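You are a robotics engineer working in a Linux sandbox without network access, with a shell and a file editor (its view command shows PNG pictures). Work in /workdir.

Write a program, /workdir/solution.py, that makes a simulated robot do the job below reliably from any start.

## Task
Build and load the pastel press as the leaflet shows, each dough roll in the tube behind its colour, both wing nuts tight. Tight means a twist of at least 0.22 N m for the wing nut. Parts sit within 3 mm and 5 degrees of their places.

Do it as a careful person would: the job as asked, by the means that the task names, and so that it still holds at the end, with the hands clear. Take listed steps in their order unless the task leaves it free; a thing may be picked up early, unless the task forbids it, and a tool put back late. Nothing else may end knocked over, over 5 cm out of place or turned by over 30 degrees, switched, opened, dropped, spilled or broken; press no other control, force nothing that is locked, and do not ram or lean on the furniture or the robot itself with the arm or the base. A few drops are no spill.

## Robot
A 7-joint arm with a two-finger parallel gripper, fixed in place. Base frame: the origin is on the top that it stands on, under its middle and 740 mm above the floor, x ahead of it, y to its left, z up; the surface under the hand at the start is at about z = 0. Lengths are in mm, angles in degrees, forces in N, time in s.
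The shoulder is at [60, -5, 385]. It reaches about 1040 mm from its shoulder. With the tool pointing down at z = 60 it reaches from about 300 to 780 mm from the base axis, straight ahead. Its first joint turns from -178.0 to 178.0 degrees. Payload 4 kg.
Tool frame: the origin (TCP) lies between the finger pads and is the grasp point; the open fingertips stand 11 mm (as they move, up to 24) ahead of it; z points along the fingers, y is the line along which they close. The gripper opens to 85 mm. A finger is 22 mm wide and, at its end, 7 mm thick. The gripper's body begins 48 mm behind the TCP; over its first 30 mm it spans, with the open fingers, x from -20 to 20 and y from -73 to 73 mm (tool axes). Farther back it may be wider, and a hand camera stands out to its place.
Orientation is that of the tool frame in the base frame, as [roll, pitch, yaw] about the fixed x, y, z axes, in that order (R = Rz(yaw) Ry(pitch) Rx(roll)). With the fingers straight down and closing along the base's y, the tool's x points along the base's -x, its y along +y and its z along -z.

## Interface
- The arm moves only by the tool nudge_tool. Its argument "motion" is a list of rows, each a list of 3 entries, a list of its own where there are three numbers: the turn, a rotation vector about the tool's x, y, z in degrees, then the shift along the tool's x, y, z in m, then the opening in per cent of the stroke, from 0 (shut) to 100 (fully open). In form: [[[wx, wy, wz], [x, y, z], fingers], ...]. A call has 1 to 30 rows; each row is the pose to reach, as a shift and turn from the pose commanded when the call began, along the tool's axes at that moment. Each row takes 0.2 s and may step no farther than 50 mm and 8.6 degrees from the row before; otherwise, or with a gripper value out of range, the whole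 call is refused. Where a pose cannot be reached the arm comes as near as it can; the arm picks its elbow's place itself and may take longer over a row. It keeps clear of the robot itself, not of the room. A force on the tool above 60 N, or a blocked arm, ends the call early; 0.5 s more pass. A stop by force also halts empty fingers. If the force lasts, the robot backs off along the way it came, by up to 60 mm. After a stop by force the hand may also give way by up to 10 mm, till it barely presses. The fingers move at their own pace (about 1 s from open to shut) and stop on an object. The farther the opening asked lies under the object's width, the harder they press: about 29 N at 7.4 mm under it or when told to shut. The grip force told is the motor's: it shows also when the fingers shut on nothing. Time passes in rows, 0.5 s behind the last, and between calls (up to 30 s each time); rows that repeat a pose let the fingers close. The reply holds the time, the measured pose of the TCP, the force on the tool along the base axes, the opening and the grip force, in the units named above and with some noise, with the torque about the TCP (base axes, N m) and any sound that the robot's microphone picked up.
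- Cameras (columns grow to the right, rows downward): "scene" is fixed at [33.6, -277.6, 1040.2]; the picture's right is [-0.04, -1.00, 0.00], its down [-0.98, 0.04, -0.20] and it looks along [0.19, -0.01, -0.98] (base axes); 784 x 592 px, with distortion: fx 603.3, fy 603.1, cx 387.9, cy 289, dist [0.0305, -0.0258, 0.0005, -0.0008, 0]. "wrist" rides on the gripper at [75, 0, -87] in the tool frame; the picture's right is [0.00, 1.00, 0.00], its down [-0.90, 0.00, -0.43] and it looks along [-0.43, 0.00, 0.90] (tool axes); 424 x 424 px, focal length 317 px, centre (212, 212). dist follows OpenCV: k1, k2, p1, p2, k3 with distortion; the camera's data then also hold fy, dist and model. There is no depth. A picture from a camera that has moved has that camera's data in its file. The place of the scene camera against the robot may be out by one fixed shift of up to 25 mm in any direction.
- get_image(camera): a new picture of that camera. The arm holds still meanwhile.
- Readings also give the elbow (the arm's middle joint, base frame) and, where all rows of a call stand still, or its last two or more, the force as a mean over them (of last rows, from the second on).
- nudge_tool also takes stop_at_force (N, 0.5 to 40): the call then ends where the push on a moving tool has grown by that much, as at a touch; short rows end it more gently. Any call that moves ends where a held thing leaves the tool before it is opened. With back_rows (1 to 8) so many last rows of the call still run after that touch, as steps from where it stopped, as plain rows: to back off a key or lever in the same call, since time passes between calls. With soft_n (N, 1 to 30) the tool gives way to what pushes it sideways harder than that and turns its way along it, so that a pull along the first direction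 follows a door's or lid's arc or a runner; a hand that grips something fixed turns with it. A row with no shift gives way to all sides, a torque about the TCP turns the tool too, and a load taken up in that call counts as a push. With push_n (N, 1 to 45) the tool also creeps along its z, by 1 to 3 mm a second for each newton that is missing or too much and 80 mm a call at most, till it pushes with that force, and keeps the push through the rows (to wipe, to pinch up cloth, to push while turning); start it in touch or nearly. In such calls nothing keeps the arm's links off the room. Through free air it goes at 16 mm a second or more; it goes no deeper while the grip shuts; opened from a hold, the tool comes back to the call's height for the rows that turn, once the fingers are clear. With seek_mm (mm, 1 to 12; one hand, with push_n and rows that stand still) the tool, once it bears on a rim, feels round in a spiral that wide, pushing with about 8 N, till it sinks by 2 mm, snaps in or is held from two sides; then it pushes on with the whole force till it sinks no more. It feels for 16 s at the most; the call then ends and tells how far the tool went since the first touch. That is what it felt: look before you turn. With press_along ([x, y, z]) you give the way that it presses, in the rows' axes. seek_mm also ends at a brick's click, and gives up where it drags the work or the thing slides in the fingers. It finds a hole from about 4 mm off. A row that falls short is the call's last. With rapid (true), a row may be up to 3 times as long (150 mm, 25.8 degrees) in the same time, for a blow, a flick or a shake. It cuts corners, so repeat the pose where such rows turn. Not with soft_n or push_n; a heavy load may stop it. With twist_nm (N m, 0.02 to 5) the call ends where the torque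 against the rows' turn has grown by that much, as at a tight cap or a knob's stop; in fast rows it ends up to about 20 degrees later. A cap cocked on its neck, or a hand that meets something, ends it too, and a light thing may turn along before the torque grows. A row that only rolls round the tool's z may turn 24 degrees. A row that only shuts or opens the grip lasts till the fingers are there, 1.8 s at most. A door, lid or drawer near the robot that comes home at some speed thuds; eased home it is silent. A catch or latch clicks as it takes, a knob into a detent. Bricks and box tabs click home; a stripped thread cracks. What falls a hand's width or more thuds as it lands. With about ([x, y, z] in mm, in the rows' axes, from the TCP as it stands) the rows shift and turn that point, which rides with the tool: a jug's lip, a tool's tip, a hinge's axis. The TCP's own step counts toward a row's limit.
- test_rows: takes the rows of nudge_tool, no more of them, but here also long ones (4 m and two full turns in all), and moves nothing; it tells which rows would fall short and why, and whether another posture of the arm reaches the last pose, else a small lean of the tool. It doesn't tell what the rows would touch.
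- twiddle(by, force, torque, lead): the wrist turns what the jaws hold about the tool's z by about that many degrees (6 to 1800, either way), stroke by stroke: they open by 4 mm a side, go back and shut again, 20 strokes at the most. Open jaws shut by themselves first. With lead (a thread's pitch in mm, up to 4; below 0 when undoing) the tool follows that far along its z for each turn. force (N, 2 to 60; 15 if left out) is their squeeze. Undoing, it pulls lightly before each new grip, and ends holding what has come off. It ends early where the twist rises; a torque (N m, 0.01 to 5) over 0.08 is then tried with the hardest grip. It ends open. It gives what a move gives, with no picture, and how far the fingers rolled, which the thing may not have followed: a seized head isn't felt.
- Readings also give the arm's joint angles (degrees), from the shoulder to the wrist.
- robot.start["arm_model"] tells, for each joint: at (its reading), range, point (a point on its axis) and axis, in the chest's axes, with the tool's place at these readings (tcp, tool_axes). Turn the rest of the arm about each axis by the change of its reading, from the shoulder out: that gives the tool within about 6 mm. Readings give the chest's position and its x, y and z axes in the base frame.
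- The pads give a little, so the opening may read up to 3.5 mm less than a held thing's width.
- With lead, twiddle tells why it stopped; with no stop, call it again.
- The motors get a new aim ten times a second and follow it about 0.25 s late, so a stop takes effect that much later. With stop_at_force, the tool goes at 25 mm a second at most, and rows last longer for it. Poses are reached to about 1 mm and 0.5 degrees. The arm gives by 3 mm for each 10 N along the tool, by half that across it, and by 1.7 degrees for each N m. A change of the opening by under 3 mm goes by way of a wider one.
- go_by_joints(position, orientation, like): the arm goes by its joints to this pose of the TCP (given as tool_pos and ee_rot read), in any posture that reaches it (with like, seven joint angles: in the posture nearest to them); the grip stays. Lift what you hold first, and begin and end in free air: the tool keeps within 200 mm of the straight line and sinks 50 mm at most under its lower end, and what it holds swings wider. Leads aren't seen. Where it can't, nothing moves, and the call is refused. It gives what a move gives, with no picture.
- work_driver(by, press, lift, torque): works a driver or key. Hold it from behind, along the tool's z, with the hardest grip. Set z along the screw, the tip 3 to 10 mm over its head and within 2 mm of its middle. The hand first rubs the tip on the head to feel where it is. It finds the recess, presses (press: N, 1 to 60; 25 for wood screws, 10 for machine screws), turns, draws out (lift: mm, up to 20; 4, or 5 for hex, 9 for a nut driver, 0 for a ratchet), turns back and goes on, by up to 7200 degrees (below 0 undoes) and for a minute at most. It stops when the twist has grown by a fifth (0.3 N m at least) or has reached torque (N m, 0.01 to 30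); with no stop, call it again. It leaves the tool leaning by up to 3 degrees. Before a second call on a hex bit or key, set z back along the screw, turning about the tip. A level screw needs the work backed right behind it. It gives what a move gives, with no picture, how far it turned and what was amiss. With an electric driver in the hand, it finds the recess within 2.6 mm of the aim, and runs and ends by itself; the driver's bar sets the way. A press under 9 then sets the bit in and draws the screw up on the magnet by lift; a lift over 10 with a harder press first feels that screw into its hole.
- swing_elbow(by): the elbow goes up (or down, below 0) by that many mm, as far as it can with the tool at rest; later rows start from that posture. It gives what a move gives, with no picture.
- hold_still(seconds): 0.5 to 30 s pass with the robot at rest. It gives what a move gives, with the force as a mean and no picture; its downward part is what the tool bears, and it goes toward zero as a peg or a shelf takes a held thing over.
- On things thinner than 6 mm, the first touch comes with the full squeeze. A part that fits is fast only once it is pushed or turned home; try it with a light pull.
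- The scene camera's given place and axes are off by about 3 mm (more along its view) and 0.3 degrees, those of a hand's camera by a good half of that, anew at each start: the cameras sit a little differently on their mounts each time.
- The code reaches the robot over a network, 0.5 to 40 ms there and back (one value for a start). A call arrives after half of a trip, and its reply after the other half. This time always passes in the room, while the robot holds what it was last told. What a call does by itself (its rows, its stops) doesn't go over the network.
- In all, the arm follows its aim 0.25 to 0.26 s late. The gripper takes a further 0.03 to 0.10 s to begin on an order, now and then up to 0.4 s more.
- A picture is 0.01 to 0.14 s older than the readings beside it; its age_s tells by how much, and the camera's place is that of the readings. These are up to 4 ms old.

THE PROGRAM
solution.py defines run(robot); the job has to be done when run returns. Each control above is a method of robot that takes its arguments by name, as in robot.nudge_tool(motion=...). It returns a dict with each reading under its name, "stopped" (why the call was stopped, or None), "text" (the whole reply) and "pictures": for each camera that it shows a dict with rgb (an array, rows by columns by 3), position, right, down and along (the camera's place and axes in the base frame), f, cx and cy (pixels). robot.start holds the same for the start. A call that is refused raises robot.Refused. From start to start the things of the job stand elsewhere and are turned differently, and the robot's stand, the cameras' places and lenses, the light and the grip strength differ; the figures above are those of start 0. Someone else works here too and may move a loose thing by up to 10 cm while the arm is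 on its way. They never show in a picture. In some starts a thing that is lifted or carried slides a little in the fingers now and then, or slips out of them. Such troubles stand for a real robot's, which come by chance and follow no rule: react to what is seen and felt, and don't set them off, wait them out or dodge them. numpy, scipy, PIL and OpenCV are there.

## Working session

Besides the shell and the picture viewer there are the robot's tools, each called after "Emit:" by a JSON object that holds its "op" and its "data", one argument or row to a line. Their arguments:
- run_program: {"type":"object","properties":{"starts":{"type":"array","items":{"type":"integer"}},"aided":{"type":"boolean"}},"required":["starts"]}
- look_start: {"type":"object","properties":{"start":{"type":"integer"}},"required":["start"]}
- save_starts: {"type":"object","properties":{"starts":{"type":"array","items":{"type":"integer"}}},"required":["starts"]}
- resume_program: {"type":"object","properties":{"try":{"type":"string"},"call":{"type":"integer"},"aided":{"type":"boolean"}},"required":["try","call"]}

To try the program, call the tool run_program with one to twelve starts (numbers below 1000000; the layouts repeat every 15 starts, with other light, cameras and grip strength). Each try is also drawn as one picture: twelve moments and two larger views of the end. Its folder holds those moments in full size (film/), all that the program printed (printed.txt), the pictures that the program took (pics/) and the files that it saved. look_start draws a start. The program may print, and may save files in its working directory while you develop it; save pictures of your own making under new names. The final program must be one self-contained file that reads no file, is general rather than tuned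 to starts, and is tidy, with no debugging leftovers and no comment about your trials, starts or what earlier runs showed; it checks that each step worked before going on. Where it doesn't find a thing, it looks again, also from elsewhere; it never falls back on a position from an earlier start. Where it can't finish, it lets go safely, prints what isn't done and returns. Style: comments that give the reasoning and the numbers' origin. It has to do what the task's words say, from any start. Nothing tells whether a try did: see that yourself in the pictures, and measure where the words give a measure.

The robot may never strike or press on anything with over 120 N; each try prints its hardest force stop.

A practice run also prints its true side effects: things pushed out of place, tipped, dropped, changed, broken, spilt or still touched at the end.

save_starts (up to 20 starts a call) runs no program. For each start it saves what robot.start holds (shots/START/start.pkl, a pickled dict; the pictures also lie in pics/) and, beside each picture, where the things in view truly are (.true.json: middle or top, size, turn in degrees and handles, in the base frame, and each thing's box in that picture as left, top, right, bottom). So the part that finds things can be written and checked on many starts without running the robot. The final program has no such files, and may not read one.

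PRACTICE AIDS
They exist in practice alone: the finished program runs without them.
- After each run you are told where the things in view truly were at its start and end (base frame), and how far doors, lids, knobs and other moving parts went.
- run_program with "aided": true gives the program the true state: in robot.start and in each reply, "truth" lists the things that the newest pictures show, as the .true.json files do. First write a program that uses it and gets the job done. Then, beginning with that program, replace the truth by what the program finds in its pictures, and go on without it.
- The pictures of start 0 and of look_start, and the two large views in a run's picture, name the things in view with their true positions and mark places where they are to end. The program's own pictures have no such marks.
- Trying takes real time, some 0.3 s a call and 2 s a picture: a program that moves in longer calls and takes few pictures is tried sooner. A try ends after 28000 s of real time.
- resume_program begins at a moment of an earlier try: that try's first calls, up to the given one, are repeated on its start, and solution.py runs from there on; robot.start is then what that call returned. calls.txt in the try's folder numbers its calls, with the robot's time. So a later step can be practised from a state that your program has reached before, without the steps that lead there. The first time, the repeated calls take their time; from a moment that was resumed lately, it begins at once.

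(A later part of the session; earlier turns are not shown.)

```bash
cd /workdir && cat src/60_finding.py src/62_clutter.py src/65_hand.py
```

```text
# ---------------------------------------------------------------------------
# Finding: colours tell where a part may be, and its edges tell whether it is.
# ---------------------------------------------------------------------------

COLOURS = {RACK: ("rack",), BASE: ("green",), SLAB: ("white",), BLOCK: ("walnut",), BAR: ("steel",),
           TUBE: ("brass",), ROLL: DOUGH, RAM: ("black",), NUT: ("steel",)}
WOODS = ("board", "rack", "walnut")
GROUND = WOODS + ("green",)
NUT_TOP = np.vstack([circle(0, 0, NUT_HEIGHT, r, 3)[0] for r in (7, 10)]
                    + [line((12 * side, 0, 20), (22 * side, 0, 22), 1)[0] for side in (-1, 1)])
LABEL = box((-80, 80), (-9.5, 9.5), (-1, 1))    # the strip with the colour chips


def stance(model, rotation):
    """The pose in which the part, turned like that, rests on z = 0 with its middle over the origin."""
    T = rotation @ pose(-model.middle)
    return shift(0, 0, -apply(T, model.surface)[:, 2].min()) @ T


# The ways a part can rest, each with the turn about the vertical after which it looks the same.
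# A ram lies on its head's rim and its stem's end, 3.5 mm lower over 26 mm: 7.7 degrees.
STANCES = {model: [(stance(model, np.eye(4)), 0 if model.is_round else 180)] for model in COLOURS}
STANCES[TUBE].append((stance(TUBE, turn(Y, 90)), 180))
STANCES[ROLL].append((stance(ROLL, turn(Y, 90)), 180))
STANCES[RAM] += [(stance(RAM, turn(Y, 180)), 0), (stance(RAM, turn(Y, 82.3)), 360)]


def colours_of(thing):
    return (thing.colour,) if thing.colour else COLOURS[thing.model]


class Map:
    """A level grid of places, for pooling what several views show."""

    def __init__(self, T, x, y, step):
        self.T, self.step = T, step
        u, v = np.meshgrid(np.arange(*x, step), np.arange(*y, step))
        self.places = apply(T, np.dstack([u, v, 0 * u]))

    def cells(self, points):
        """Row and column of the places nearest to the points."""
        corner = apply(inverse(self.T), self.places[0, 0])
        return np.round((apply(inverse(self.T), points) - corner)[..., 1::-1] / self.step).astype(int)

    def holds(self, point):
        cell = self.cells(point)
        return (cell >= 0).all() and (cell < self.places.shape[:2]).all()

    def pool(self, views, hidden, colours, z):
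        """The mean likeness at that height over the views, and where any of them sees it.

        Views agree on a place only if it is in the thing, so this is about its cross-section.
        """
        total, count = np.zeros((2,) + self.places.shape[:2], np.float32)
        for view, mask in zip(views, hidden):
            pixels = view.project(self.places + z * Z)
            seen = view.inside(pixels) & (view.sample(pixels, mask) == 0)
            total += seen * view.sample(pixels, view.likeness(colours))
            count += seen
        return total / np.maximum(count, 1), count > 0

    def match(self, layers, yaws, count):
        """The best places and yaws for a pattern: [(picture, solid, weight in it, weight round it)]."""
        reach = int((max(np.linalg.norm(s.T[:2, 3]) + np.hypot(*s.half[:2]) for _, s, _, _ in layers) + 15) / self.step)
        u, v = np.meshgrid(*[np.arange(-reach, reach + 1) * self.step] * 2)
        scores = []
        for yaw in yaws:
            score = 0
            for picture, solid, inside, around in layers:
                grid = apply(turn(Z, -yaw), np.dstack([u, v, 0 * u])) + solid.T[2, 3] * Z
                distance = solid.distance(grid)
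                inner, ring = distance < 0, (distance > 3) & (distance < 15)
                kernel = inside * inner / inner.sum() + around * ring / ring.sum()
                score += cv2.filter2D(picture, -1, kernel.astype(np.float32), borderType=cv2.BORDER_CONSTANT)
            scores.append(score)
        best, turned = np.max(scores, 0), np.argmax(scores, 0)
        peaks = np.argwhere((best == ndimage.maximum_filter(best, int(20 / self.step) | 1)) & (best > 0.15))
        peaks = sorted(map(tuple, peaks), key=lambda i: -best[i])[:count]
        return [flat_pose(*self.places[i][:2], 0, heading(self.T[:3, 0]) + yaws[turned[i]]) for i in peaks]


def find_board(views):
    """The pose of the wooden board on the green table, or None."""
    grid = Map(np.eye(4), (-700, 1100), (-1000, 1000), 8)
    hidden = [view.cover(view.hand + STAND) for view in views]
    wood, green = (grid.pool(views, hidden, colours, BOARD_TOP)[0] for colours in (WOODS, ("green",)))
    found = []
    # The floor is of wood too, but has no green round it. What is hidden counts neither way.
    for T in grid.match([(wood, BOARD.solids[0], 0.7, -1), (green, BOARD.solids[0], -0.3, 0.5)], range(0, 180, 2), 5):
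        T = fit(views, BOARD, T, (15, 15, 0.01, 0.01, 0.01, 2), STAND, (12, 8, 5, 3, 2, 1.5))
        inner, outer = (apply(T, BOARD.points * (1 + s / 380, 1 + s / 115, 1)) for s in (-8, 8))
        borders = [v.sample(v.project(inner), v.likeness(WOODS)) * v.sample(v.project(outer), v.likeness(("green",)))
                   * v.sees(outer) for v in views]
        found.append((np.max(borders, 0).mean(), T))
    share, T = max(found, key=lambda entry: entry[0], default=(0, None))
    if share < 0.4:
        return None
    # Its y is to point away from the robot, to the leaflets.
    return T if apply(inverse(T), (0, 0, 0))[1] < 0 else T @ turn(Z, 180)


def colour_match(views, thing, others):
    """How well the part's colour fills its outline and stays within it, up to 1."""
    fill, spill = [], []
    for view in views:
        own = view.cover(thing.solids())
        if own.any():
            free = cv2.dilate(view.cover(view.hand + others), np.ones((3, 3))) == 0
            likeness = view.likeness(colours_of(thing))
            fill.append(likeness[free & (cv2.erode(own, np.ones((3, 3))) > 0)])
            ring = cv2.dilate(own, np.ones((13, 13))) > cv2.dilate(own, np.ones((5, 5)))
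            spill.append(likeness[free & ring])
    if not fill:
        return 0.0
    fill, spill = (np.concatenate(part).sum() / (sum(map(len, part)) + 10) for part in (fill, spill))
    # The base is the table's colour, and the rack nearly the board's.
    return fill - (0 if thing.model in (BASE, RACK) else spill)


class Finder:
    """Finds parts in views, given what is known of the room."""

    def __init__(self, room):
        self.room = room

    def others(self, thing):
        return STAND + self.room.solids(thing, self.room.board, self.room.rack)

    def facing(self, views, thing):
        """The views that show some of the thing."""
        points = apply(thing.T, thing.model.surface[::7])
        return [v for v in views if v.sees(points, STAND).mean() > 0.25]

    def underside(self, thing):
        """The thing's lowest points, and the levels of what lies under them."""
        points = apply(thing.T, thing.model.surface)
        if thing.model.radius > 40:
            low = points[thing.model.surface[:, 2] < 0.5]
        else:
            low = points[points[:, 2] < points[:, 2].min() + 1.5]
        return low, np.full(len(low), BOARD_TOP) if self.room.in_rack(thing) else self.room.levels(low, thing)

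    def rested(self, thing):
        """The thing's pose set on what lies under it, and how far from that it may be."""
        low, levels = self.underside(thing)
        if thing.model.radius > 40 and (np.ptp(levels) > 1 or thing.model is BASE):
            return thing.T, (6, 6, 3, 4, 4, 6)
        rest = min((rest for rest, _ in STANCES[thing.model]), key=lambda R: abs(R[2, 2] - thing.T[2, 2]))
        along = thing.T @ inverse(rest)
        T = flat_pose(*thing.middle[:2], np.median(levels), heading(along[:3, 0])) @ rest
        # Only a lying part can well bridge two levels.
        bridging = np.ptp(levels) > 1 and abs(T[2, 2]) < 0.5
        return T, (6, 6, 3, 8, 8, 10) if bridging else (6, 6, 0.4, 0.05, 0.05, 10)

    def leanings(self, model, seed):
        """The poses in which a long part may rest there: flat, or tipped over an edge under it."""
        low, levels = self.underside(Thing(model, seed))
        low = np.c_[low[:, :2] - seed[:2, 3], np.ones(len(low))]
        downhill = unit(-(levels - levels.mean()) @ low[:, :2])
        poses = []
        # Its underside is the plane over all these levels that is lowest at its weight, which is
        # tried 8 mm to either side as its place is not sure yet.
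        for weight in (-8 * downhill, 8 * downhill):
            gx, gy, z = optimize.linprog([*weight, 1], -low, -levels, bounds=[(-0.5, 0.5)] * 2 + [(0, 99)]).x
            T = pose((*seed[:2, 3], z)) @ turn(np.degrees(np.arctan([gy, -gx, 0]))) @ pose(axes=seed[:3, :3])
            if not poses or np.abs(T - poses[0]).max() > 0.05:
                poses.append(T)
        return poses

    def refine(self, views, thing, reaches=(5, 3, 2, 1.5, 1.5)):
        """Fits the thing to the views; gives how well it then matches them, up to 1."""
        others = self.others(thing)
        for stage in (reaches[:-2], reaches[-2:]):
            T, spread = self.rested(thing)
            thing.T = fit(views, thing.model, T, spread, others + self.room.rack_top(thing), stage)
        return self.score(views, thing)

    def score(self, views, thing):
        others = self.others(thing)
        edges = support(views, thing.model, thing.T, others + self.room.rack_top(thing))[0]
        return edges * np.sqrt(max(colour_match(views, thing, others), 0))

    def seeds(self, views, model, colours, grid, count):
        """Rough level poses where these colours lie in the model's shape."""
        hidden = [cv2.dilate(v.cover(v.hand + self.others(None)), np.ones((5, 5))) for v in views]
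        if model is BASE:
            label, chips = (grid.pool(views, hidden, c, PLATE_TOP + 5)[0] for c in (DOUGH, DOUGH[:3]))
            labels = grid.match([(label, LABEL, 0.6, -0.6), (chips, LABEL, 1, -1.5)], range(0, 180, 3), count)
            return [T @ turn(Z, flip) @ shift(0, -CHIP_Y, 0) for T in labels for flip in (0, 180)]
        if model is RACK:
            # In warm light its wood is much like the board's, but its row of tubes stands out.
            wood, brass = grid.pool(views, hidden, colours, 18)[0], grid.pool(views, hidden, ("brass",), 40)[0]
            row = box((-89, 89), RACK_ROWS["tube"] + np.array([-11, 11]), (-1, 1))
            return grid.match([(wood, RACK.solids[0], 1, -1), (brass, row, 2, -3)], range(0, 360, 3), count)
        if model.radius > 40:
            picture = grid.pool(views, hidden, colours, model.size[2])[0]
            return grid.match([(picture, model.solids[0], 1, -1)], range(0, 180, 3), count)
        # Whichever way a small part rests on the table, board or rack, one of these heights cuts it.
        # Round it there is table or wood, unlike round the drawings on the leaflets.
        picture = np.max([grid.pool(views, hidden, colours, z)[0] for z in (12, 20, 30)], 0)
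        ground, seen = grid.pool(views, hidden, GROUND, BOARD_TOP)
        disc = cylinder(10, (-1, 1))
        spots = grid.match([(picture, disc, 1, -0.7), (seen - ground, disc, 0, -0.6)], [0], count)
        if self.room.rack and model in (TUBE, ROLL):
            holes = [self.room.rack.T @ shift(x, RACK_ROWS[model.name], -BOARD_TOP) for x in RACK_COLUMNS]
            spots += [T for T in holes if grid.holds(T[:3, 3])]
        return spots

    def centred(self, views, model, colours, seed, rest, period):
        """The pose near the seed at which a small part, resting like that, is fullest of its colour."""
        offsets = np.array([(x, y, 0) for x in range(-14, 15, 2) for y in range(-14, 15, 2)])
        start = self.rested(Thing(model, seed @ rest))[0]
        hand = [cv2.dilate(v.cover(v.hand + self.others(None)), np.ones((3, 3))) for v in views]
        # Its shaded sides may have lost their colour, but they aren't table or wood either.
        maps = [np.where(mask, 0.6, v.likeness(colours) + 1 - v.likeness(GROUND)) for v, mask in zip(views, hand)]
        # A nut's sides mirror what it lies on; only its top looks like steel.
        points = NUT_TOP if model is NUT else model.surface[::len(model.surface) // 90 + 1]
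        best = -1, start
        for yaw in range(0, period or 1, 12):
            T = moved_about(start, seed[:3, 3], np.r_[0, 0, 0, 0, 0, yaw])
            pixels = [v.project(apply(T, points) + offsets[:, None]) for v in views]
            fill = sum(np.where(v.inside(p), v.sample(p, m), 0.6).mean(1) for v, p, m in zip(views, pixels, maps))
            if fill.max() > best[0]:
                best = fill.max(), pose(offsets[fill.argmax()]) @ T
        return best[1]

    def candidates(self, views, model, colour, grid, count):
        """Things of that model and colour as the views show them, with their scores, the best first."""
        colours, found = colours_of(Thing(model, None, colour)), []
        for seed in self.seeds(views, model, colours, grid, count):
            showing = self.facing(views, Thing(model, seed))
            if not showing:
                continue
            if model.radius > 40:
                poses = self.leanings(model, seed)
            else:
                poses = [self.centred(showing, model, colours, seed, *stance) for stance in STANCES[model]]
            things = [Thing(model, T, colour) for T in poses]
            tried = [(self.refine(showing, thing, (7, 5, 3, 2, 1.5, 1.5)), thing) for thing in things]
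            score, thing = max(tried, key=lambda entry: entry[0])
            # A chance likeness seldom falls on one of the rack's holes.
            found.append((score * (1.4 if self.room.in_rack(thing) else 1), thing))
        return sorted(found, key=lambda entry: -entry[0])


class Clutter:
    """What else stands on the table, such as leaflets and cloths: whatever hides its green in all views."""

    radius = 3000.0

    def __init__(self, views, room):
        self.T = room.board.T
        self.grid = Map(self.T, (-840, 840), (-600, 350), 6)
        ground = room.clutter.ground.copy() if room.clutter else np.zeros(self.grid.places.shape[:2], bool)
        for view in views:
            pixels = view.project(self.grid.places)
            known = cv2.dilate(view.cover(STAND + room.solids()), np.ones((7, 7)))
            bare = np.maximum(view.likeness(("green",)), known) * (1 - view.cover(view.hand))
            ground |= view.inside(pixels) & (view.sample(pixels, bare) > 0.5)
        # Green in a leaflet's drawings is no table, and a stain of paint is no obstacle.
        self.ground = ndimage.binary_closing(ndimage.binary_opening(ground, iterations=1), iterations=3)
        y = apply(inverse(self.T), self.grid.places)[..., 1]
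        # Behind the board stand leaflets that lean back at 50 degrees, up to 250 mm; a heap of cloth is 70.
        behind = np.cumsum(~self.ground & (y > 135), 0) > 0
        depth = ndimage.maximum_filter1d(np.cumsum(behind, 0) * self.grid.step, 9, axis=1)
        self.heights = np.maximum(np.minimum(1.35 * depth, 270), 70 * (~self.ground & (y <= 135)))
        above = np.arange(0, 330, self.grid.step) >= self.heights[..., None]
        self.clearance = (ndimage.distance_transform_edt(above) - 0.5) * self.grid.step

    def distance(self, points):
        cells = np.c_[self.grid.cells(points), np.round(points[:, 2] / self.grid.step).astype(int)]
        return self.clearance[tuple(np.clip(cells, 0, np.array(self.clearance.shape) - 1).T)]

    def is_bare(self, points):
        """Whether the table or the board was seen under each point."""
        return self.ground[tuple(np.clip(self.grid.cells(points), 0, np.array(self.ground.shape) - 1).T)]


# ---------------------------------------------------------------------------
# The hand: moving through the room with or without a part.
# ---------------------------------------------------------------------------

class Hand:
    def __init__(self, arm, room):
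        self.arm, self.room = arm, room
        self.held = None        # the thing between the fingers
        self.grip = None        # the tool's pose in that thing's frame
        self.face = None        # where the pads bear on it

    def load(self):
        return Load(self.arm.opening, self.held, self.grip)

    def holding(self):
        """Whether the part still keeps the fingers from closing as far as they were asked to."""
        return self.held is not None and self.arm.opening > self.arm.asked + 0.45 * self.face.squeeze

    def mind_the_part(self):
        if self.held:
            self.held.T = self.arm.T @ inverse(self.grip)
            if not self.holding():
                raise Trouble(f"the {self.held} slipped out of the fingers")

    def travel(self, T):
        """Goes to a pose in free air, round whatever is known to be in the way."""
        arm = self.arm
        for attempt in range(3):
            if attempt or self.drift() > 25:
                self.straighten()
            way = self.room.way(arm.aim, T, self.load(), 32 if self.held else 45)
            if way is None:
                raise Trouble("there is no free way")
            arrived = arm.follow(way)
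            self.mind_the_part()
            if arrived:
                return
            note('travel short', arm.stopped, arm.joints)  #dev
            if arm.stopped:
                raise Trouble(f"the arm was {arm.stopped}")
        raise Trouble("the arm can't get there")

    def drift(self):
        """How far the arm's posture is from the one that the ways are planned with."""
        planned = self.room.kinematics.joints(self.arm.T)
        return 0 if planned is None else (np.abs(planned - self.arm.joints) * (0, 0, 0.55, 0, 0.55, 0, 1)).max()

    def rise(self, level):
        """Takes the hand and its load up over that level; False if that can't be done."""
        corners = self.room.way_up(self.arm.aim, self.load(), level)
        return corners is not None and all(self.arm.line(T) for T in corners[1:])

    def straighten(self):
        """Takes the planned posture again, high up, since the tool may stray meanwhile."""
        note('straighten', self.arm.joints)  #dev
        if self.rise(SAFE_LEVEL + 50) and self.room.kinematics.slack(self.arm.aim) > 0:
            try:
                self.arm.by_joints(self.arm.aim)
            except self.arm.robot.Refused:
                pass            # the present posture has to do
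        self.mind_the_part()

    def feel(self, T, force, step):
        """Goes straight to T, that many mm a row; False if it met something with that force first."""
        arrived = self.arm.line(T, step, stop_at_force=force)
        self.mind_the_part()
        if not arrived and not self.arm.stopped:
            raise Trouble("the arm can't get there")
        return arrived

    def go(self, T, step=12.0):
        """Goes straight to T, where nothing should be in the way."""
        arrived = self.arm.line(T, step)
        self.mind_the_part()
        if not arrived:
            raise Trouble(f"the arm was {self.arm.stopped}" if self.arm.stopped else "the arm can't get there")

    def let_go(self):
        """Opens the fingers just clear of the part, and draws them back along themselves."""
        self.arm.set_fingers(self.arm.opening + 9)
        self.held = None
        self.go(self.arm.T @ shift(0, 0, -45))

    def picture(self):
        """A picture from the hand camera, in which what the hand holds counts as part of the hand."""
        view = self.arm.picture()
        if self.held:
            self.held.T = view.tool @ inverse(self.grip)
            view.hand = view.hand + self.held.solids()
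        return view

    def see_grip(self, view, lifted=True):
        """Measures how the part lies in the fingers.

        To the camera, a small part that sits lower looks much like one that sits farther back. So
        its place along the pads is taken before it is lifted, and only how far it slid down after.
        """
        thing, tool = self.held, view.tool
        hand, view.hand = view.hand, hand_in_view(tool, self.arm.opening)
        is_long = thing.model.radius > 40
        # Flat pads let it swing about the line that joins them; one taken askew may turn flat against them.
        askew = 0.2 + abs(angle_between(thing.T[:3, 2], tool[:3, 1]) - 90)
        if lifted:
            spread = (1.5 if is_long else 0.05, 0.2, 0.8, askew, 2 if is_long else 0.1, askew)
            down = unit(tool[2, 1] * tool[:3, 1] - Z)
            slips = [(slide * down, 0) for slide in np.arange(0, 16, 1.5)]
            slips += [(slide * down, swing) for slide in (0, 3, 6, 9) for swing in (-12, -8, -4, 4, 8, 12)] * int(is_long)
        else:
            spread = (1.0, 0.3, 0.5 if is_long else 0.05, askew, 0.1, 1 if is_long else 0.1)
            slips = [(x * tool[:3, 0], 0) for x in (0, -1.5, 1.5)]
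        pads, options = apply(tool, (0, 0, 16)), []
        hiding = [] if lifted else self.room.rack_top(thing)
        for n, (slide, swing) in enumerate(slips):
            T = moved_about(thing.T, pads, np.r_[slide, swing * tool[:3, 1]])
            T = fit([view], thing.model, T, spread, hiding, (4, 2.5, 1.5, 1.5), tool[:3, :3], pads)
            # Most often nothing has slipped, so anything else has to fit clearly better.
            options.append((support([view], thing.model, T, hiding)[0] - 0.07 * (n > 0), T))
        score, T = max(options, key=lambda option: option[0])
        before, thing.T = thing.T, T
        colour = colour_match([view], thing, hiding)
        note('in hand' if lifted else 'gripped', '%.2f %.2f c%.2f'%(options[0][0], score, colour), np.r_[difference(tool @ shift(0, 0, 16), T @ inverse(before) @ tool @ shift(0, 0, 16))], truly(thing))  #dev
        show('hand', view, [thing])  #dev
        view.hand = hand
        # A nut in the hand's shade mirrors the fingers, so its colour tells nothing.
        if score < 0.3 or colour < 0.15 and thing.model is not NUT:
            thing.T = before
            raise Trouble(f"the {thing} doesn't lie right in the fingers")
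        self.grip = inverse(T) @ tool
```

```bash
cd /workdir && cat src/70_looking.py
```

```text
# ---------------------------------------------------------------------------
# Looking: where to hold the camera, and keeping track of where the things are.
# ---------------------------------------------------------------------------

# What there is to find, large parts first, since they hide and carry the small ones.
PARTS = ([(model, None) for model in (BASE, RACK, BLOCK, BAR, SLAB)] + [(TUBE, None)] * 4
         + [(ROLL, colour) for colour in DOUGH] + [(RAM, None)] * 4 + [(NUT, None)] * 2)
# A part that is there scores 0.5 to 0.9, a chance likeness seldom over 0.4.
SURE, LIKELY = 0.43, 0.28
OVERVIEW = 390.0        # from this far a picture spans 520 mm, and a roll is 12 pixels thick
CLOSE = 210.0           # the fingertips are then still 75 mm from what is looked at
# Places in the board's frame: those that cover its surroundings, and those between and beyond them.
SURVEY = ((300, 40), (0, 40), (-300, 40), (-300, -160), (0, -160), (300, -160))
WIDER = ((500, -200), (500, 100), (150, 110), (-150, 110), (-500, 100), (-500, -200), (-150, -260), (150, -260))


class Scout:
    def __init__(self, hand):
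        self.hand, self.arm, self.room = hand, hand.arm, hand.room
        self.finder = Finder(self.room)
        self.reviews = 0
        self.mirages = []       # likenesses of parts that a close look didn't bear out

    def look(self, points, distance, hiding=(), unlike=(), wrist=None):
        """A picture of the points from as steeply as will do, or None.

        It is taken from another side than the views in unlike, and with the last joint near wrist.
        """
        kinematics, target = self.room.kinematics, np.mean(points, 0)
        now, options = self.arm.joints, []
        sides = [unit(view.eye - target) for view in unlike]
        for lean in (0, 12, 24, 36, 48):
            for bearing in range(0, 360, 30) if lean else [0]:
                eye = pose(target) @ turn(Z, bearing) @ turn(Y, lean) @ shift(0, 0, distance)
                alike = sum(max(36 - angle_between(eye[:3, 2], side), 0) for side in sides)
                for roll in range(0, 360, 30):
                    T = eye @ turn(Z, roll) @ turn(X, 180) @ inverse(MOUNT)
                    slack = kinematics.slack(T)
                    if slack > 4:
                        q = kinematics.joints(T)
                        effort = 0.04 * np.abs(q - now).max() if wrist is None else 0.3 * abs(q[6] - wrist)
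                        options.append((lean + 2 * alike + effort + 0.4 * max(20 - slack, 0), T))
        load, best = self.hand.load(), (np.inf, None)
        for cost, T in sorted(options, key=lambda option: option[0]):
            if cost >= best[0]:
                break
            camera = self.arm.camera(T, self.arm.opening)
            if self.hand.held:
                camera.hand += [s.moved(T @ inverse(self.hand.grip)) for s in self.hand.held.model.solids]
            cost += 80 * (1 - camera.sees(points, hiding).mean())
            if cost < best[0] and self.room.free([T], load, 15) and self.room.way_up(T, load):
                best = cost, T
        if best[1] is None:
            return None
        self.hand.travel(best[1])
        return self.hand.picture()

    def overview(self, places):
        """Pictures from high over these places, but for those that the robot stands on."""
        places = [p for p in places if STAND[0].distance(np.r_[p[:2], 85]) > 15]
        views = [self.look(np.array([p]), OVERVIEW) for p in places]
        return [view for view in views if view]

    def on_board(self, spots):
        return [apply(self.room.board.T, (x, y, 0)) for x, y in spots]

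    def find_the_board(self):
        """Sets the board from the scene camera's pictures, moving the arm aside if it hides it."""
        arm = self.arm
        view = View(arm.robot.start["pictures"]["scene"])
        # The wrist may start near its limit, where turning either way would look the same to the plans.
        arm.line(arm.aim @ turn(Z, 0.4 * arm.joints[6]))
        for bearing in (35, -35, 0, None):
            view.tone -= colour_cast([view])
            T = find_board([view])
            if T is not None:
                return self.room.set_board(T)
            if bearing is not None:
                # Higher than anything on the table, and too close in to meet the wall.
                arm.follow(self.room.swing(arm.aim, turn(Z, bearing) @ shift(380, 0, 380) @ turn(X, 180), 40))
                view = arm.picture("scene")
        raise Trouble("the board isn't to be seen")

    def survey(self):
        """Finds everything, and how the hand camera sits on its mount. Gives views of the press."""
        room = self.room
        self.find_the_board()
        self.arm.cast = 0.0
        views = self.overview(self.on_board(SURVEY))
        if len(views) < 2:
            raise Trouble("the camera can't be brought over the board")
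        self.arm.cast = colour_cast(views)
        for view in views:
            view.tone -= self.arm.cast
        T = find_board(views)
        if T is not None:
            room.set_board(T)
        self.take_stock(views, SURE)
        if not room.press:
            views += self.overview(self.on_board(WIDER))
            self.take_stock(views, LIKELY)
        if not room.press:
            raise Trouble("the press base isn't to be found")
        close = self.calibrate(views)
        self.complete(views + close)
        return views + close

    def review(self, near):
        """Looks over the table again, first round that place: what has gone is searched for."""
        room = self.room
        # Each time from other places, 55 mm round the first ones, in case something was hidden.
        self.reviews += 1
        aside = apply(turn(Z, 137 * self.reviews), 55 * X)
        places = [near * (1, 1, 0)] + [place + aside for place in self.on_board(SURVEY)]
        views = self.overview(places)
        views += self.measure_press()
        for thing in sorted(room.loose(), key=lambda t: -t.model.radius):
            showing = self.finder.facing(views, thing)
            if showing and self.finder.refine(showing, thing) < (SURE if thing.model.radius > 40 else LIKELY):
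                note('gone', thing)  #dev
                room.forget(thing)
        self.complete(views, aside)

    def complete(self, views, aside=0):
        """Finds the parts that are missing, looking farther round if need be."""
        self.take_stock(views, SURE)
        if self.missing():
            views = views + self.overview([place + aside for place in self.on_board(WIDER)])
            self.take_stock(views, LIKELY)
        self.room.set_clutter(Clutter(views, self.room))
        note('missing', [m.name for m, c in self.missing()], [(str(t), truly(t)) for t in self.room.loose() if wrong(t)])  #dev
        show('survey', views, self.room.things)  #dev

    def missing(self):
        parts = list(PARTS)
        for thing in self.room.things:
            if (thing.model, thing.colour) in parts:
                parts.remove((thing.model, thing.colour))
        # Once the rack is empty it is only in the way, and looks much like the board.
        if not any(model in (TUBE, ROLL) for model in [m for m, _ in parts] + [t.model for t in self.room.loose()]):
            parts = [part for part in parts if part[0] is not RACK]
        return parts

    def whole_map(self):
        return Map(self.room.board.T, (-720, 720), (-420, 280), 3)

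    def take_stock(self, views, least):
        """Adds the missing parts that the views show with at least that score."""
        missing = self.missing()
        for model, colour in dict.fromkeys(missing):
            wanted = missing.count((model, colour))
            for score, thing in self.finder.candidates(views, model, colour, self.whole_map(), wanted + 3):
                score -= 0.2 * sum(m.model is model and np.linalg.norm(m.middle - thing.middle) < 8 for m in self.mirages)
                if wanted and score > least and self.is_new(thing):
                    note('found', thing, round(score, 2), desc(thing.T))  #dev
                    self.room.add(thing)
                    wanted -= 1

    def is_new(self, thing):
        """Whether the thing's place isn't taken by something known."""
        core = apply(thing.T, thing.model.middle + 0.5 * (thing.model.surface[::5] - thing.model.middle))
        solids = STAND + self.room.solids(self.room.board, self.room.rack)
        return np.mean(np.min([solid.distance(core) for solid in solids], 0) < 0) < 0.2

    def around_press(self, wrists):
        """Views of the press from different sides, with the last joint near these angles."""
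        base, views = self.room.press[0], []
        points = apply(base.T, [(x, y, z) for x in STUDS for y, z in ((-55, 10), (55, 10), (0, STUD_TOP))])
        for wrist in wrists:
            view = self.look(points, 300, STAND, views, wrist)
            views += [view] if view else []
        return views

    def calibrate(self, survey):
        """Fits the camera's mount to the large parts, seen with the hand turned well apart."""
        room = self.room
        views = self.around_press((-100, 0, 100))
        base, large = room.press[0], [t for t in room.things if t.model.radius > 40 and t is not room.board]
        for _ in range(2):
            spreads = [self.finder.rested(thing)[1] for thing in large]
            base.T = fit_tall(survey + views, BASE, base.T, spreads[large.index(base)], self.finder.others(base))[0]
            self.arm.correction = calibrate(survey + views, large + [room.board], spreads + [(3, 3, 0.01, 0.01, 0.01, 1)])
            note('mount', *difference(np.eye(4), self.arm.correction), 'base', desc(base.T))  #dev
        for thing in room.things:
            if thing.model.radius < 40:
                self.finder.refine(self.finder.facing(survey + views, thing), thing)
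        return views

    def look_at(self, thing, unlike=()):
        points = apply(thing.T, thing.model.surface)
        points = points[points[:, 2] > points[:, 2].max() - 8]
        view = self.look(points[::len(points) // 40 + 1], CLOSE + 0.7 * thing.model.radius,
                         self.finder.others(thing), unlike)
        if view is None:
            raise Trouble(f"the camera can't be brought to the {thing}")
        return view

    def confirm(self, thing):
        """Measures the thing in close views from two sides; it is forgotten if they don't show it."""
        views = []
        for least in (LIKELY, SURE - 0.08):
            views.append(self.look_at(thing, views))
            score = self.finder.refine(views, thing, (9, 6, 4, 2, 1.5, 1.5))
            note('confirm', thing, score, truly(thing))  #dev
            if score < least:
                show('unconfirmed', views, [thing])  #dev
                self.mirages.append(thing)
                self.room.forget(thing)
                raise Trouble(f"the {thing} isn't where it was")

    def see_press(self, view):
        """Follows the press as it creeps on the table; False if the view doesn't show it there."""
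        room, group = self.room, Group(self.room.press)
        others = STAND + room.solids(room.board, room.rack, self.hand.held, *room.press)
        # One view tells its height and tilt far less well than they are known.
        T = fit([view], group, room.press[0].T, (1, 1, 0.01, 0.01, 0.01, 0.7), others, (6, 4, 2, 1.5, 1.5))
        score = support([view], group, T, others)[0]
        note('press', round(score, 2), np.r_[difference(room.press[0].T, T)][[0, 1, 5]], truly(room.press[0]))  #dev
        if score > 0.45:
            room.move_press(T)
        return score > 0.45

    def fit_press(self, views, T):
        """The base's best pose near T in the views and its support, with its parts riding on it."""
        room, base = self.room, self.room.press[0]
        riders = [s.moved(T @ inverse(base.T)) for t in room.press[1:] for s in t.solids()]
        others = STAND + riders + room.solids(room.board, room.rack, self.hand.held, *room.press)
        return fit_tall(views, BASE, T, (4, 4, 2, 2, 2, 4), others)

    def measure_press(self):
        """Takes the press's pose anew from three sides, after finding it if need be. Gives the views."""
        room, base = self.room, self.room.press[0]
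        for places in (SURVEY, WIDER, None):
            views = self.around_press((None, None, None))
            T, score = self.fit_press(views, base.T) if len(views) > 1 else (base.T, 0)
            note('measure press', round(score, 2), desc(T), np.r_[difference(base.T, T)])  #dev
            if score > 0.55:
                room.move_press(T)
                return views
            if places:
                views += self.overview(self.on_board(places))
                things, room.things = room.things, [t for t in room.things if t not in room.press]
                seeds = self.finder.seeds(views, BASE, None, self.whole_map(), 2)
                poses = [T for seed in seeds for T in self.finder.leanings(BASE, seed)]
                room.things = things
                fits = [self.fit_press(views, T) for T in poses] + [(base.T, 0.45)]
                room.move_press(max(fits, key=lambda entry: entry[1])[0])
        raise Trouble("the press isn't to be found")

    def read_chips(self, views):
        """The colours of the chips in front of the bores: each of the four dough colours is on one."""
        base, votes = self.room.press[0], np.zeros((len(BORES), len(DOUGH)))
        for view, (i, x) in product(views, enumerate(BORES)):
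            points = apply(base.T, [(x + u, CHIP_Y + v, PLATE_TOP + 1) for u in (-8, 0, 8) for v in (-3, 0, 3)])
            pixels = view.project(points[view.sees(points, self.finder.others(None))])
            votes[i] += [view.sample(pixels, view.likeness((colour,))).sum() for colour in DOUGH]
        bores, colours = optimize.linear_sum_assignment(votes, maximize=True)
        note('chips', [DOUGH[k] for k in colours], votes[bores, colours], votes.sum(1))  #dev
        # Three chips that are read beyond doubt leave no choice for the fourth.
        if np.sort(votes[bores, colours])[1] < 4:
            raise Trouble("the colour chips can't be read")
        return [DOUGH[k] for k in colours]

    def shows_seated(self, part, sides):
        """Whether views from that many sides show the part in its place in the press. It is measured."""
        views = []
        for _ in range(sides):
            views.append(self.look_at(part, views))
            self.see_press(views[-1])
        if part.model is ROLL:
            # Its top lies 17 mm down the tube; only points that are seen through the mouth count.
            top = apply(part.T, np.vstack([circle(0, 0, ROLL.size[2], r)[0] for r in (2, 4)]))
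            eye = views[0].eye
            mouth = apply(inverse(part.T), top + (eye - top) * (TUBE_TOP - ROLL_TOP) / (eye - top)[:, 2:])
            pixels = views[0].project(top[np.hypot(mouth[:, 0], mouth[:, 1]) < 6])
            score = views[0].sample(pixels, views[0].likeness((part.colour,))).sum() / (len(pixels) + 1)
            note('check', part, score, len(pixels))  #dev
            show('check', views, [])  #dev
            return score > 0.3
        seat = part.T
        spread = (1, 1, 0.1, 0.05, 0.05, 1) if sides == 1 else (1, 1, 1.5, 1.5, 1.5, 1)
        part.T = fit(views, part.model, seat, spread, self.finder.others(part))
        score, (move, rotation) = self.finder.score(views, part), difference(seat, part.T)
        note('check', part, score, np.r_[move, rotation], truly(part))  #dev
        show('check', views, [part])  #dev
        part.T = seat @ flat_pose(*move[:2], 0, rotation[2])
        return score > 0.35 and np.hypot(*move[:2]) < 3 and abs(move[2]) < 1.6 and np.hypot(*rotation[:2]) < 2.5
```

```bash
cd /workdir && cat src/75_gripping.py src/80_job.py
```

```text
# ---------------------------------------------------------------------------
# Gripping: which grip lets the hand take a part here and leave it there.
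# ---------------------------------------------------------------------------

HOVER = 65.0            # this far back from a grip, the part is in the middle of the picture
LIFT = 28.0             # takes any part clear of the rack, or of what it leans on
# Costs of grips count about one for each degree that the hand leans at both ends of the way.
EASY = 60.0
DETOUR = 25.0           # setting a part down on the way to change the grip


class Face:
    """Where the pads bear on a part: either side of it along y, on a patch of its x and z.

    The fingers stay over floor, to clear the table and the part's seat. They are asked to close
    by squeeze more than the width. Long parts may be held off their middle by the offsets.
    """

    def __init__(self, width, half, z, floor, squeeze=8.0, offsets=(0,), yaw=0):
        self.width, self.floor, self.squeeze, self.offsets, self.yaw = width, floor, squeeze, offsets, yaw
        self.middle = np.array([0, 0, np.mean(z)])
        patch = np.meshgrid(np.linspace(-half, half, 7), [0], np.linspace(z[0] + 0.5, z[1] - 0.5, 12))
        self.patch = np.stack(patch, -1).reshape(-1, 3)

    def grip(self, tilt, floors):
        """The tool's pose, leaning by tilt, that has most of the patch on the pads, and that share."""
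        tip, axes = fingertip(self.width), turn(Y, 180 - tilt)[:3, :3]
        spots = np.array([(x, 0, tip - depth) for depth in range(2, 15) for x in range(-8, 9, 2)])
        origins = self.middle - spots @ axes.T
        on_pad = (self.patch - origins[:, None]) @ axes
        shares = ((np.abs(on_pad[..., 0]) < PAD_HALF + 0.5) & (on_pad[..., 2] < tip)).mean(1)
        corners = origins[:, None] + np.array([(-PAD_HALF, 0, tip), (PAD_HALF, 0, tip)]) @ axes.T
        for up, level in floors:
            shares *= (corners @ up).min(1) >= level
        best = np.argmax(shares - 0.004 * np.abs(spots[:, 0]) + 0.002 * spots[:, 2])
        return pose(origins[best], axes), shares[best]


# A part goes into the press held by its first face. The second only gets it out of a corner.
FACES = {
    SLAB: [Face(50, 11, (5, 16), 5.5, offsets=range(-60, 61, 15))],
    BLOCK: [Face(44, 11, (4, 22), 4, offsets=range(-72, 73, 18))],
    BAR: [Face(30, 11, (3, 16), 3, offsets=range(-72, 73, 18))],
    TUBE: [Face(22, 2, (36, 55), 28)],
    ROLL: [Face(15, 2, (26, 38), 24, squeeze=3.0)],     # about 12 N, so as not to dent it
    RAM: [Face(22, 2, (26, 40), 20), Face(15, 2, (3, 21), 3)],
    NUT: [Face(22, 2, (1, NUT_HEIGHT), 2.5), Face(48, 2, (11, 20), 11.5, yaw=90)],
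}


def twins(model, T):
    """Poses in which a part fills the same space; a lying one keeps its y level."""
    if not model.is_round:
        return [T, T @ turn(Z, 180)]
    if abs(T[2, 2]) > 0.9:
        return [T @ turn(Z, spin) for spin in range(0, 360, 15)]
    T = T @ turn(Z, heading(-T[2, :2]))
    return [T] if model is RAM else [T, T @ shift(0, 0, model.size[2]) @ turn(X, 180)]


class Seat:
    """Where a part is to go: at an offset from a holder, into which it slides for the last entry mm.

    It is let go drop mm short of there. A seat in the press has the part that belongs in it.
    """

    def __init__(self, holder, offset, model=None, entry=0.0, drop=0.0, colour=None):
        self.holder, self.offset, self.entry, self.drop = holder, offset, entry, drop
        self.part = model and Thing(model, self.T, colour)

    @property
    def T(self):
        return self.holder.T @ self.offset

    def raised(self, height):
        """The motion that takes the part from its seat to that height over it."""
        return pose(self.holder.T[:3, 2] * height)


class Grip:
    """A way to take a part: the part's pose, the tool's pose in it, and how far to open for it."""

    def __init__(self, face, T, G, opening):
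        self.face, self.T, self.G, self.opening = face, T, G, opening


class Planner:
    def __init__(self, arm, room):
        self.arm, self.room = arm, room
        self.memory = {}        # of costs, while nothing in the room changes
        self.failed = []        # poses of the tool at which a grip came to nothing

    def remembered(self, cost, thing, face, tool, G, *more):
        key = cost, thing, tool.round(3).tobytes(), G.round(3).tobytes()
        if key not in self.memory:
            self.memory[key] = cost(thing, face, tool, G, *more)
        return self.memory[key]

    def strain(self, T):
        """A cost for leaning, for a slanting view, and for joints near their limits."""
        lean = angle_between(T[:3, 2], -Z)
        slack = self.room.kinematics.slack(T) if lean < 62 else 0
        if slack <= 0:
            return np.inf
        return 0.6 * lean + 0.2 * angle_between(T[:3, :3] @ MOUNT[:3, 2], -Z) + 0.6 * max(20 - slack, 0)

    def crowding(self, tool, load, *but):
        """A cost for things close beside the hand; what is just under the fingers doesn't count."""
        return 3 * max(9 - self.room.gap(shift(0, 0, 7) @ tool, load, *but), 0)

    def pick_cost(self, thing, face, tool, G):
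        """The cost of gripping with the tool there, and the opening to come with."""
        room, carried = self.room, Load(face.width, thing, G)
        lifted = [shift(0, 0, height) @ tool for height in (0, LIFT / 2, LIFT)]
        if room.free(lifted, Load(face.width), 0.8, thing):
            approach = [tool @ shift(0, 0, -back) for back in (0, 10, 24, 42, HOVER)]
            for play, cost in ((7.0, 0), (3.5, 8)):
                load = Load(face.width + 2 * play)
                if room.free(approach, load, 1.5) and room.way_up(approach[-1], load) and room.way_up(lifted[-1], carried):
                    cost += 25 * sum(np.abs(np.r_[difference(tool, T)]).max() < 5 for T in self.failed)
                    return cost + self.crowding(tool, load, thing), face.width + 2 * play
        return np.inf, None

    def place_cost(self, thing, face, tool, G, seat):
        """The cost of leaving the thing in its seat with the tool there."""
        room, opened = self.room, Load(face.width + 9)
        descent = [seat.raised(height) @ tool for height in np.linspace(seat.drop, seat.entry + LIFT, 6)]
        retreat = [descent[0] @ shift(0, 0, -back) for back in (0, 10, 24, 45)]
        if (room.free(descent, Load(face.width), 0.8, thing) and room.free(retreat, opened, 0.8, thing)
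                and room.way_up(descent[-1], Load(face.width, thing, G)) and room.way_up(retreat[-1], opened)):
            return self.crowding(descent[0], opened, thing)
        return np.inf

    def best_place(self, thing, face, G, seat, limit=np.inf):
        """The best twin of the seated pose for that grip, as (cost, turn from the seat), if under the limit."""
        best = limit, None
        # A leaning hand feels its way into a seat less well than an upright one.
        options = [(1.5 * self.strain(seat.raised(seat.drop) @ T @ G), T) for T in twins(thing.model, seat.T)]
        for cost, T in sorted(options, key=lambda option: option[0]):
            if cost >= best[0]:
                break
            cost += self.remembered(self.place_cost, thing, face, T @ G, G, seat)
            if cost < best[0]:
                best = cost, inverse(seat.T) @ T
        return best

    def grips(self, model, face, stances, rough):
        """Grips that keep the fingers off the ground in these poses of the part, with their costs."""
        floors = []
        for T in stances:
            up = twins(model, T)[0][2, :3]
            floor = min(face.floor, 3.5) if rough and not model.is_round and face.yaw == 0 else face.floor
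            floors.append((Z, floor) if up[2] > 0.9 else (up, (model.surface @ up).min() + 2))
        tilts = (0, 10, 20, 30, 38, 45, 52, 65, 80, 90, 105, 120, 130, 140, 150, 180) if model.is_round else range(-48, 49, 8)
        # Just to be moved, a flat part may be taken with the pads a little askew on its sides.
        rolls = (0, -6, 6, -10, 10) if rough and model.radius > 40 else (0,)
        for tilt in tilts:
            known = []
            # On uneven ground the fingers have to stay higher.
            for more in (0, 2.5, 5):
                G, share = face.grip(tilt, [(up, level + more) for up, level in floors])
                if share < 0.4 or any(np.allclose(G, other) for other in known):
                    continue
                known.append(G)
                for offset, roll, flip in product(face.offsets, rolls[:1 if more else None],
                                                  (0, 180) if model.is_round and tilt % 180 else (0,)):
                    askew = shift(offset, 0, 3.5 + face.width / 2 * np.sin(np.radians(abs(roll)))) @ turn(X, roll)
                    H = turn(Z, face.yaw) @ askew @ shift(0, 0, -3.5) @ G @ turn(Z, flip)
                    blind = not rough and not self.shows_slip(model, H)
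                    yield 25 * (1 - share) + more + 0.35 * abs(offset) + 5 * abs(roll) + 30 * blind, H

    def shows_slip(self, model, G):
        """Whether the camera sees an end or a hole of the part in that grip, which tell how far it slid."""
        camera = Camera(G @ MOUNT, self.arm.lens.focal, self.arm.lens.centre, self.arm.lens.size)
        points = model.points[(np.abs(model.tangents[:, 0]) < 0.7) & (model.points[:, 2] > model.size[2] - 1)]
        # The fingers and the palm hide what lies beyond the grip.
        ahead = apply(inverse(G), points)[:, 0] > -PAD_HALF
        return model.radius < 40 or (ahead & camera.inside(camera.project(points), 15)).sum() >= 8

    def plan(self, thing, seat, limit=np.inf):
        """The best grip to take the thing to the seat with, as (cost, grip), if under the limit."""
        model, rough = thing.model, seat.holder is self.room.board
        best, poses, goals = (limit, None), twins(model, thing.T), twins(model, seat.raised(seat.drop) @ seat.T)
        options = []
        for face in FACES[model][:None if rough else 1]:
            for cost, G in self.grips(model, face, (thing.T, seat.T), rough):
                # A nut is turned about the tool's own axis.
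                if cost < limit and (rough or model is not NUT or G[2, 2] < -0.9999):
                    least = 1.5 * min(self.strain(T @ G) for T in goals)
                    if cost + least < limit:
                        picks = sorted(((self.strain(T @ G), T) for T in poses), key=lambda pick: pick[0])
                        options.append((cost + least + picks[0][0], cost, least, face, G, picks))
        for bound, cost, least, face, G, picks in sorted(options, key=lambda option: option[0]):
            if bound >= best[0]:
                break
            placing = None
            for strain, T in picks:
                if cost + strain + (placing or least) >= best[0]:
                    break
                picking, opening = self.remembered(self.pick_cost, thing, face, T @ G, G)
                if opening:
                    placing = placing or self.best_place(thing, face, G, seat)[0]
                    total = cost + strain + picking + placing
                    total += 0.01 * np.abs(self.room.kinematics.joints(T @ G) - self.arm.joints).max()
                    if total < best[0]:
                        best = total, Grip(face, T, G, opening)
        return best

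    def spots(self, thing, rest, period):
        """Seats on the bare table or board with plenty of room round them, the handiest first."""
        room, model = self.room, thing.model
        places = Map(room.board.T, (-520, 521), (-280, 121), 20).places.reshape(-1, 3)
        solids = room.fixed[:len(STAND)] + room.fixed[-1:] + room.solids(thing, room.board)
        free = np.min([s.distance(places * (1, 1, 0) + z * Z) for s in solids for z in (14, 80)], 0)
        # The arm is at its ease 450 mm from its shoulder.
        out = np.linalg.norm((places - room.kinematics.shoulder)[:, :2], axis=1)
        costs = np.abs(out - 450) + 0.15 * np.linalg.norm(places - thing.middle, axis=1) - 2 * np.minimum(free, model.radius + 70)
        taken = []
        for place in places[np.argsort(costs)[:300]]:
            if len(taken) < 5 and all(np.linalg.norm(place - other) > 70 for other in taken):
                seats = []
                for yaw in range(0, period or 1, 30):
                    T = flat_pose(*place[:2], 0, heading(place) + yaw) @ rest
                    points = apply(T, model.surface)
                    rim = np.vstack([points + apply(turn(Z, a), 12 * X) for a in range(0, 360, 90)])
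                    levels = room.levels(rim, thing)
                    points += levels.max() * Z
                    if (np.ptp(levels) < 0.5 and levels.max() < BOARD_TOP + 2 and room.clutter.is_bare(rim).all()
                            and min(s.distance(points).min() for s in solids) > 25):
                        seats.append(Seat(room.board, inverse(room.board.T) @ shift(0, 0, levels.mean()) @ T))
                taken += [place] * bool(seats)
                yield from seats

    def onward(self, thing, stop, seat, limit):
        """The cost of going on from a stop to the seat; a part that lies there may be stood up first."""
        here, thing.T = thing.T, stop.T
        cost = self.plan(thing, seat, limit)[0]
        if abs(stop.T[2, 2]) < 0.9:
            cost = min(cost, self.detour(thing, seat, STANCES[thing.model][0], cost)[0])
        thing.T = here
        return cost

    def detour(self, thing, seat, stance, limit):
        """The best stop on the table in that stance, as (cost, grip, stop), if under the limit."""
        best = limit, None, None
        for n, stop in enumerate(self.spots(thing, *stance)):
            if best[0] < DETOUR + EASY and best[1] or n >= (6 if best[0] < np.inf else 24):
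                break
            # Setting a part down on the table asks for no precision, so that leg counts less.
            first, grip = self.plan(thing, stop, (best[0] - DETOUR) / 0.3)
            if grip:
                first = DETOUR + 0.3 * first
                cost = first + self.onward(thing, stop, seat, best[0] - first)
                if cost < best[0] - 1:
                    best = cost, grip, stop
        return best

    def choose(self, thing, seat):
        """(cost, grip, where to): the seat, or a stop on the table where the grip can be changed."""
        self.memory = {}
        best = *self.plan(thing, seat), seat
        # The wrist turns a part over by a quarter at a time, so a ram on its head is laid down first.
        for stance in STANCES[thing.model]:
            if best[0] > EASY and stance[0][2, 2] > -0.9 and (best[2] is seat):
                best = min(best, self.detour(thing, seat, stance, best[0]), key=lambda option: option[0])
        return best


# ---------------------------------------------------------------------------
# The job.
# ---------------------------------------------------------------------------

class Job:
    def __init__(self, robot):
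        self.arm = Arm(robot)
        self.room = Room(self.arm.kinematics)
        self.hand = Hand(self.arm, self.room)
        self.scout = Scout(self.hand)
        self.finder = self.scout.finder
        self.planner = Planner(self.arm, self.room)
        self.face = None
        self.recent = []

    def pick(self, thing, grip):
        arm, hand = self.arm, self.hand
        thing.T = grip.T
        arm.set_fingers(grip.opening)
        hand.travel(thing.T @ grip.G @ shift(0, 0, -HOVER))
        view = hand.picture()
        score = self.finder.refine([view], thing, (7, 5, 3, 2, 1.5, 1.5))
        note('hover', thing, round(score, 2), np.r_[difference(grip.T, thing.T)], truly(thing))  #dev
        show('hover', view, [thing])  #dev
        tool = thing.T @ grip.G
        hand.go(tool @ shift(0, 0, -45))
        if not (hand.feel(tool @ shift(0, 0, -4), 5, 5) and hand.feel(tool, 5, 2)):
            raise Trouble(f"the hand met something on its way to the {thing}")
        note('at grip', np.r_[difference(tool, arm.T)])  #dev
        (x, _, z), (_, tilt, _) = difference(tool, arm.T)
        arm.set_fingers(grip.face.width - grip.face.squeeze)
        note('closed', arm.opening, arm.force)  #dev
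        hand.held, hand.grip, self.face = thing, grip.G @ shift(x, 0, z) @ turn(Y, tilt), grip.face
        hand.feel(shift(0, 0, LIFT) @ arm.aim, 25, 5)
        note('lifted', arm.opening, arm.force, arm.torque)  #dev

    def aim(self, seat, twin):
        hand, room = self.hand, self.room
        over = seat.raised(seat.entry + LIFT) @ seat.T @ twin @ hand.grip
        load, best = hand.load(), (-1, over)
        ahead, aside = unit(over[:3, 0] * (1, 1, 0)), unit(over[:3, 1] * (1, 1, 0))
        for x, y, z in [(0, 0, 0)] + [(x, y, 15) for x in (0, 30) for y in (-55, 55)] * int(hand.held.model.radius > 40):
            T = pose(x * ahead + y * aside + z * Z) @ over
            if room.free([T], load, 10):
                camera = self.arm.camera(T, self.arm.opening)
                camera.hand += [s.moved(T @ inverse(hand.grip)) for s in hand.held.model.solids]
                points = apply(room.press[0].T, BASE.contour(apply(inverse(room.press[0].T), camera.eye))[0])
                best = max(best, (camera.sees(points, room.solids(hand.held)).sum(), T), key=lambda entry: entry[0])
        hand.travel(best[1])
        view = hand.picture()
        hand.see_grip(view)
        self.scout.fit_press(self.recent + [view])
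        holder = seat.holder
        if holder.model is not BASE:
            T = fit([view], holder.model, holder.T, (0.4, 0.4, 0.05, 0.03, 0.03, 0.2), room.solids(holder, hand.held), (2, 1.5, 1.5))
            note('holder', np.r_[difference(holder.T, T)])  #dev
            holder.T = T
        show('aim', view, room.press)  #dev

    def insert(self, seat):
        arm, hand, thing = self.arm, self.hand, self.hand.held
        cost, twin = self.planner.best_place(thing, self.face, hand.grip, seat)
        self.aim(seat, twin)
        home = seat.T @ twin @ hand.grip
        hand.go(seat.raised(seat.entry + 15) @ home)
        hand.go(seat.raised(seat.entry + 2.5) @ home, 5)
        note('over', np.r_[difference(seat.T @ twin, arm.T @ inverse(hand.grip))], arm.joints)  #dev
        if seat.entry > 6 and not hand.feel(seat.raised(seat.entry - 5) @ home, 3, 1):
            arm.call([arm.aim] * 3, push_n=8, seek_mm=3, press_along=list(-seat.T[:3, 2] @ arm.T[:3, :3]))
            note('seek', arm.stopped, np.r_[difference(seat.T @ twin, arm.T @ inverse(hand.grip))])  #dev
            arm.aim, arm.axes = arm.T, arm.T[:3, :3]
        if seat.entry > 6:
            hand.feel(seat.raised(seat.drop + (0 if seat.drop else 4)) @ home, 5, 3)
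        if not seat.drop:
            hand.feel(seat.raised(-3) @ home, 4, 1)
        note('down', np.r_[difference(seat.T @ twin, arm.T @ inverse(hand.grip))], arm.force)  #dev
        arm.set_fingers(self.face.width + 9)
        hand.held = None
        thing.T = seat.T @ twin
        self.room.press.append(thing)
        hand.go(arm.aim @ shift(0, 0, -45))

    def check(self, thing, seat):
        view = self.scout.look_at(thing)
        self.recent = [view]
        self.scout.fit_press([view])
        others = self.finder.others(thing)
        T = fit([view], thing.model, thing.T, (1, 1, 0.2, 0.1, 0.1, 1), others)
        note('check', thing, np.r_[difference(thing.T, T)], '%.2f'%support([view], thing.model, T, others)[0], truly(thing))  #dev
        thing.T = T
        show('check', view, [thing])  #dev

    def set_down(self, stop):
        arm, hand, thing = self.arm, self.hand, self.hand.held
        cost, twin = self.planner.best_place(thing, self.face, hand.grip, stop)
        hand.travel(stop.raised(LIFT) @ stop.T @ twin @ hand.grip)
        hand.see_grip(hand.picture())
        home = stop.T @ twin @ hand.grip
        hand.go(stop.raised(8) @ home)
        hand.feel(stop.raised(-4) @ home, 2.5, 1)
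        note('set down', np.r_[difference(stop.T @ twin, arm.T @ inverse(hand.grip))], arm.force)  #dev
        arm.set_fingers(self.face.width + 9)
        hand.held, thing.T = None, stop.T @ twin
        hand.go(arm.aim @ shift(0, 0, -45))

    def fetch(self, model, colour, seat):
        things = [t for t in self.room.things if t.model is model and t.colour == colour and t not in self.room.press]
        self.planner.memory = {}
        thing = min(things, key=lambda t: self.planner.plan(t, seat)[0])
        for _ in range(4):
            cost, grip, stop = self.planner.choose(thing, seat)
            note('--', thing, cost, stop is seat, grip and grip.G[:3, 2:].T)  #dev
            self.pick(thing, grip)
            if stop is seat:
                return thing
            self.set_down(stop)

    def put(self, model, colour, seat):
        thing = self.fetch(model, colour, seat)
        self.insert(seat)
        self.check(thing, seat)
        return thing

    def nut(self, x):
        arm, hand, base = self.arm, self.hand, self.room.press[0]
        seat = Seat(base, shift(x, 0, BAR_TOP), 12, 12)
        seat.offset = seat.offset @ turn(Z, 95 - self.room.kinematics.joints(seat.T @ turn(Y, 180))[6])
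        nut = self.fetch(NUT, None, seat)
        self.aim(seat, np.eye(4))
        home = seat.T @ hand.grip
        hand.go(seat.raised(16) @ home)
        hand.feel(seat.raised(5) @ home, 3, 1)
        for k in range(24):
            note('nut', k, np.r_[difference(seat.T, arm.T @ inverse(hand.grip))], arm.force, arm.torque, arm.joints, arm.opening)  #dev
            start = arm.aim
            arm.call([start @ turn(Z, a) for a in range(15, 181, 15)] + [start @ turn(Z, 180)] * 2, push_n=4, twist_nm=0.15)
            note('turned', arm.stopped, np.r_[difference(start, arm.T)], arm.force, arm.torque, arm.opening)  #dev
            arm.aim, arm.axes = arm.T, arm.T[:3, :3]
            if arm.stopped:
                break
            arm.set_fingers(58)
            z = difference(start, arm.T)[0][2]
            note('opened', np.r_[difference(start, arm.T)], arm.force)  #dev
            arm.aim, arm.axes = arm.T, arm.T[:3, :3]
            arm.call([start @ shift(0, 0, z) @ turn(Z, a) for a in np.arange(157.5, -1, -22.5)] + [start @ shift(0, 0, z)] * 2)
            arm.set_fingers(10)
        for k in range(3):
            start = arm.aim
            arm.call([start @ turn(Z, a) for a in range(2, 50, 2)], twist_nm=0.15)
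            note('tight', arm.stopped, np.r_[difference(start, arm.T)], arm.force, arm.torque, arm.opening)  #dev
            if arm.torque[2] > 0.3 or arm.torque[2] < -0.3:
                break
        arm.set_fingers(58)
        hand.held = None
        nut.T = arm.T @ inverse(hand.grip)
        self.room.press.append(nut)
        hand.go(arm.aim @ shift(0, 0, -45))
        self.check(nut, seat)

    def do(self):
        self.scout.survey()
        base = self.room.press[0]
        self.put(SLAB, None, Seat(base, shift(0, 0, PLATE_TOP), 4))
        block = self.put(BLOCK, None, Seat(base, shift(0, 0, SLAB_TOP), STUD_TOP - SLAB_TOP))
        if block.T[:3, 0] @ base.T[:3, 0] < 0:
            block.T = block.T @ turn(Z, 180)
        tubes = [self.put(TUBE, None, Seat(block, shift(x, 0, 0), 22)) for x in BORES]
        for tube, colour in zip(tubes, DOUGH):
            self.put(ROLL, colour, Seat(tube, np.eye(4), 55, 33))
        for tube in tubes:
            self.put(RAM, None, Seat(tube, shift(0, 0, 38), 17))
        self.put(BAR, None, Seat(base, shift(0, 0, RAM_TOP), STUD_TOP - RAM_TOP))
        for x in STUDS:
            self.nut(x)


def run(robot):
    Job(robot).do()
```

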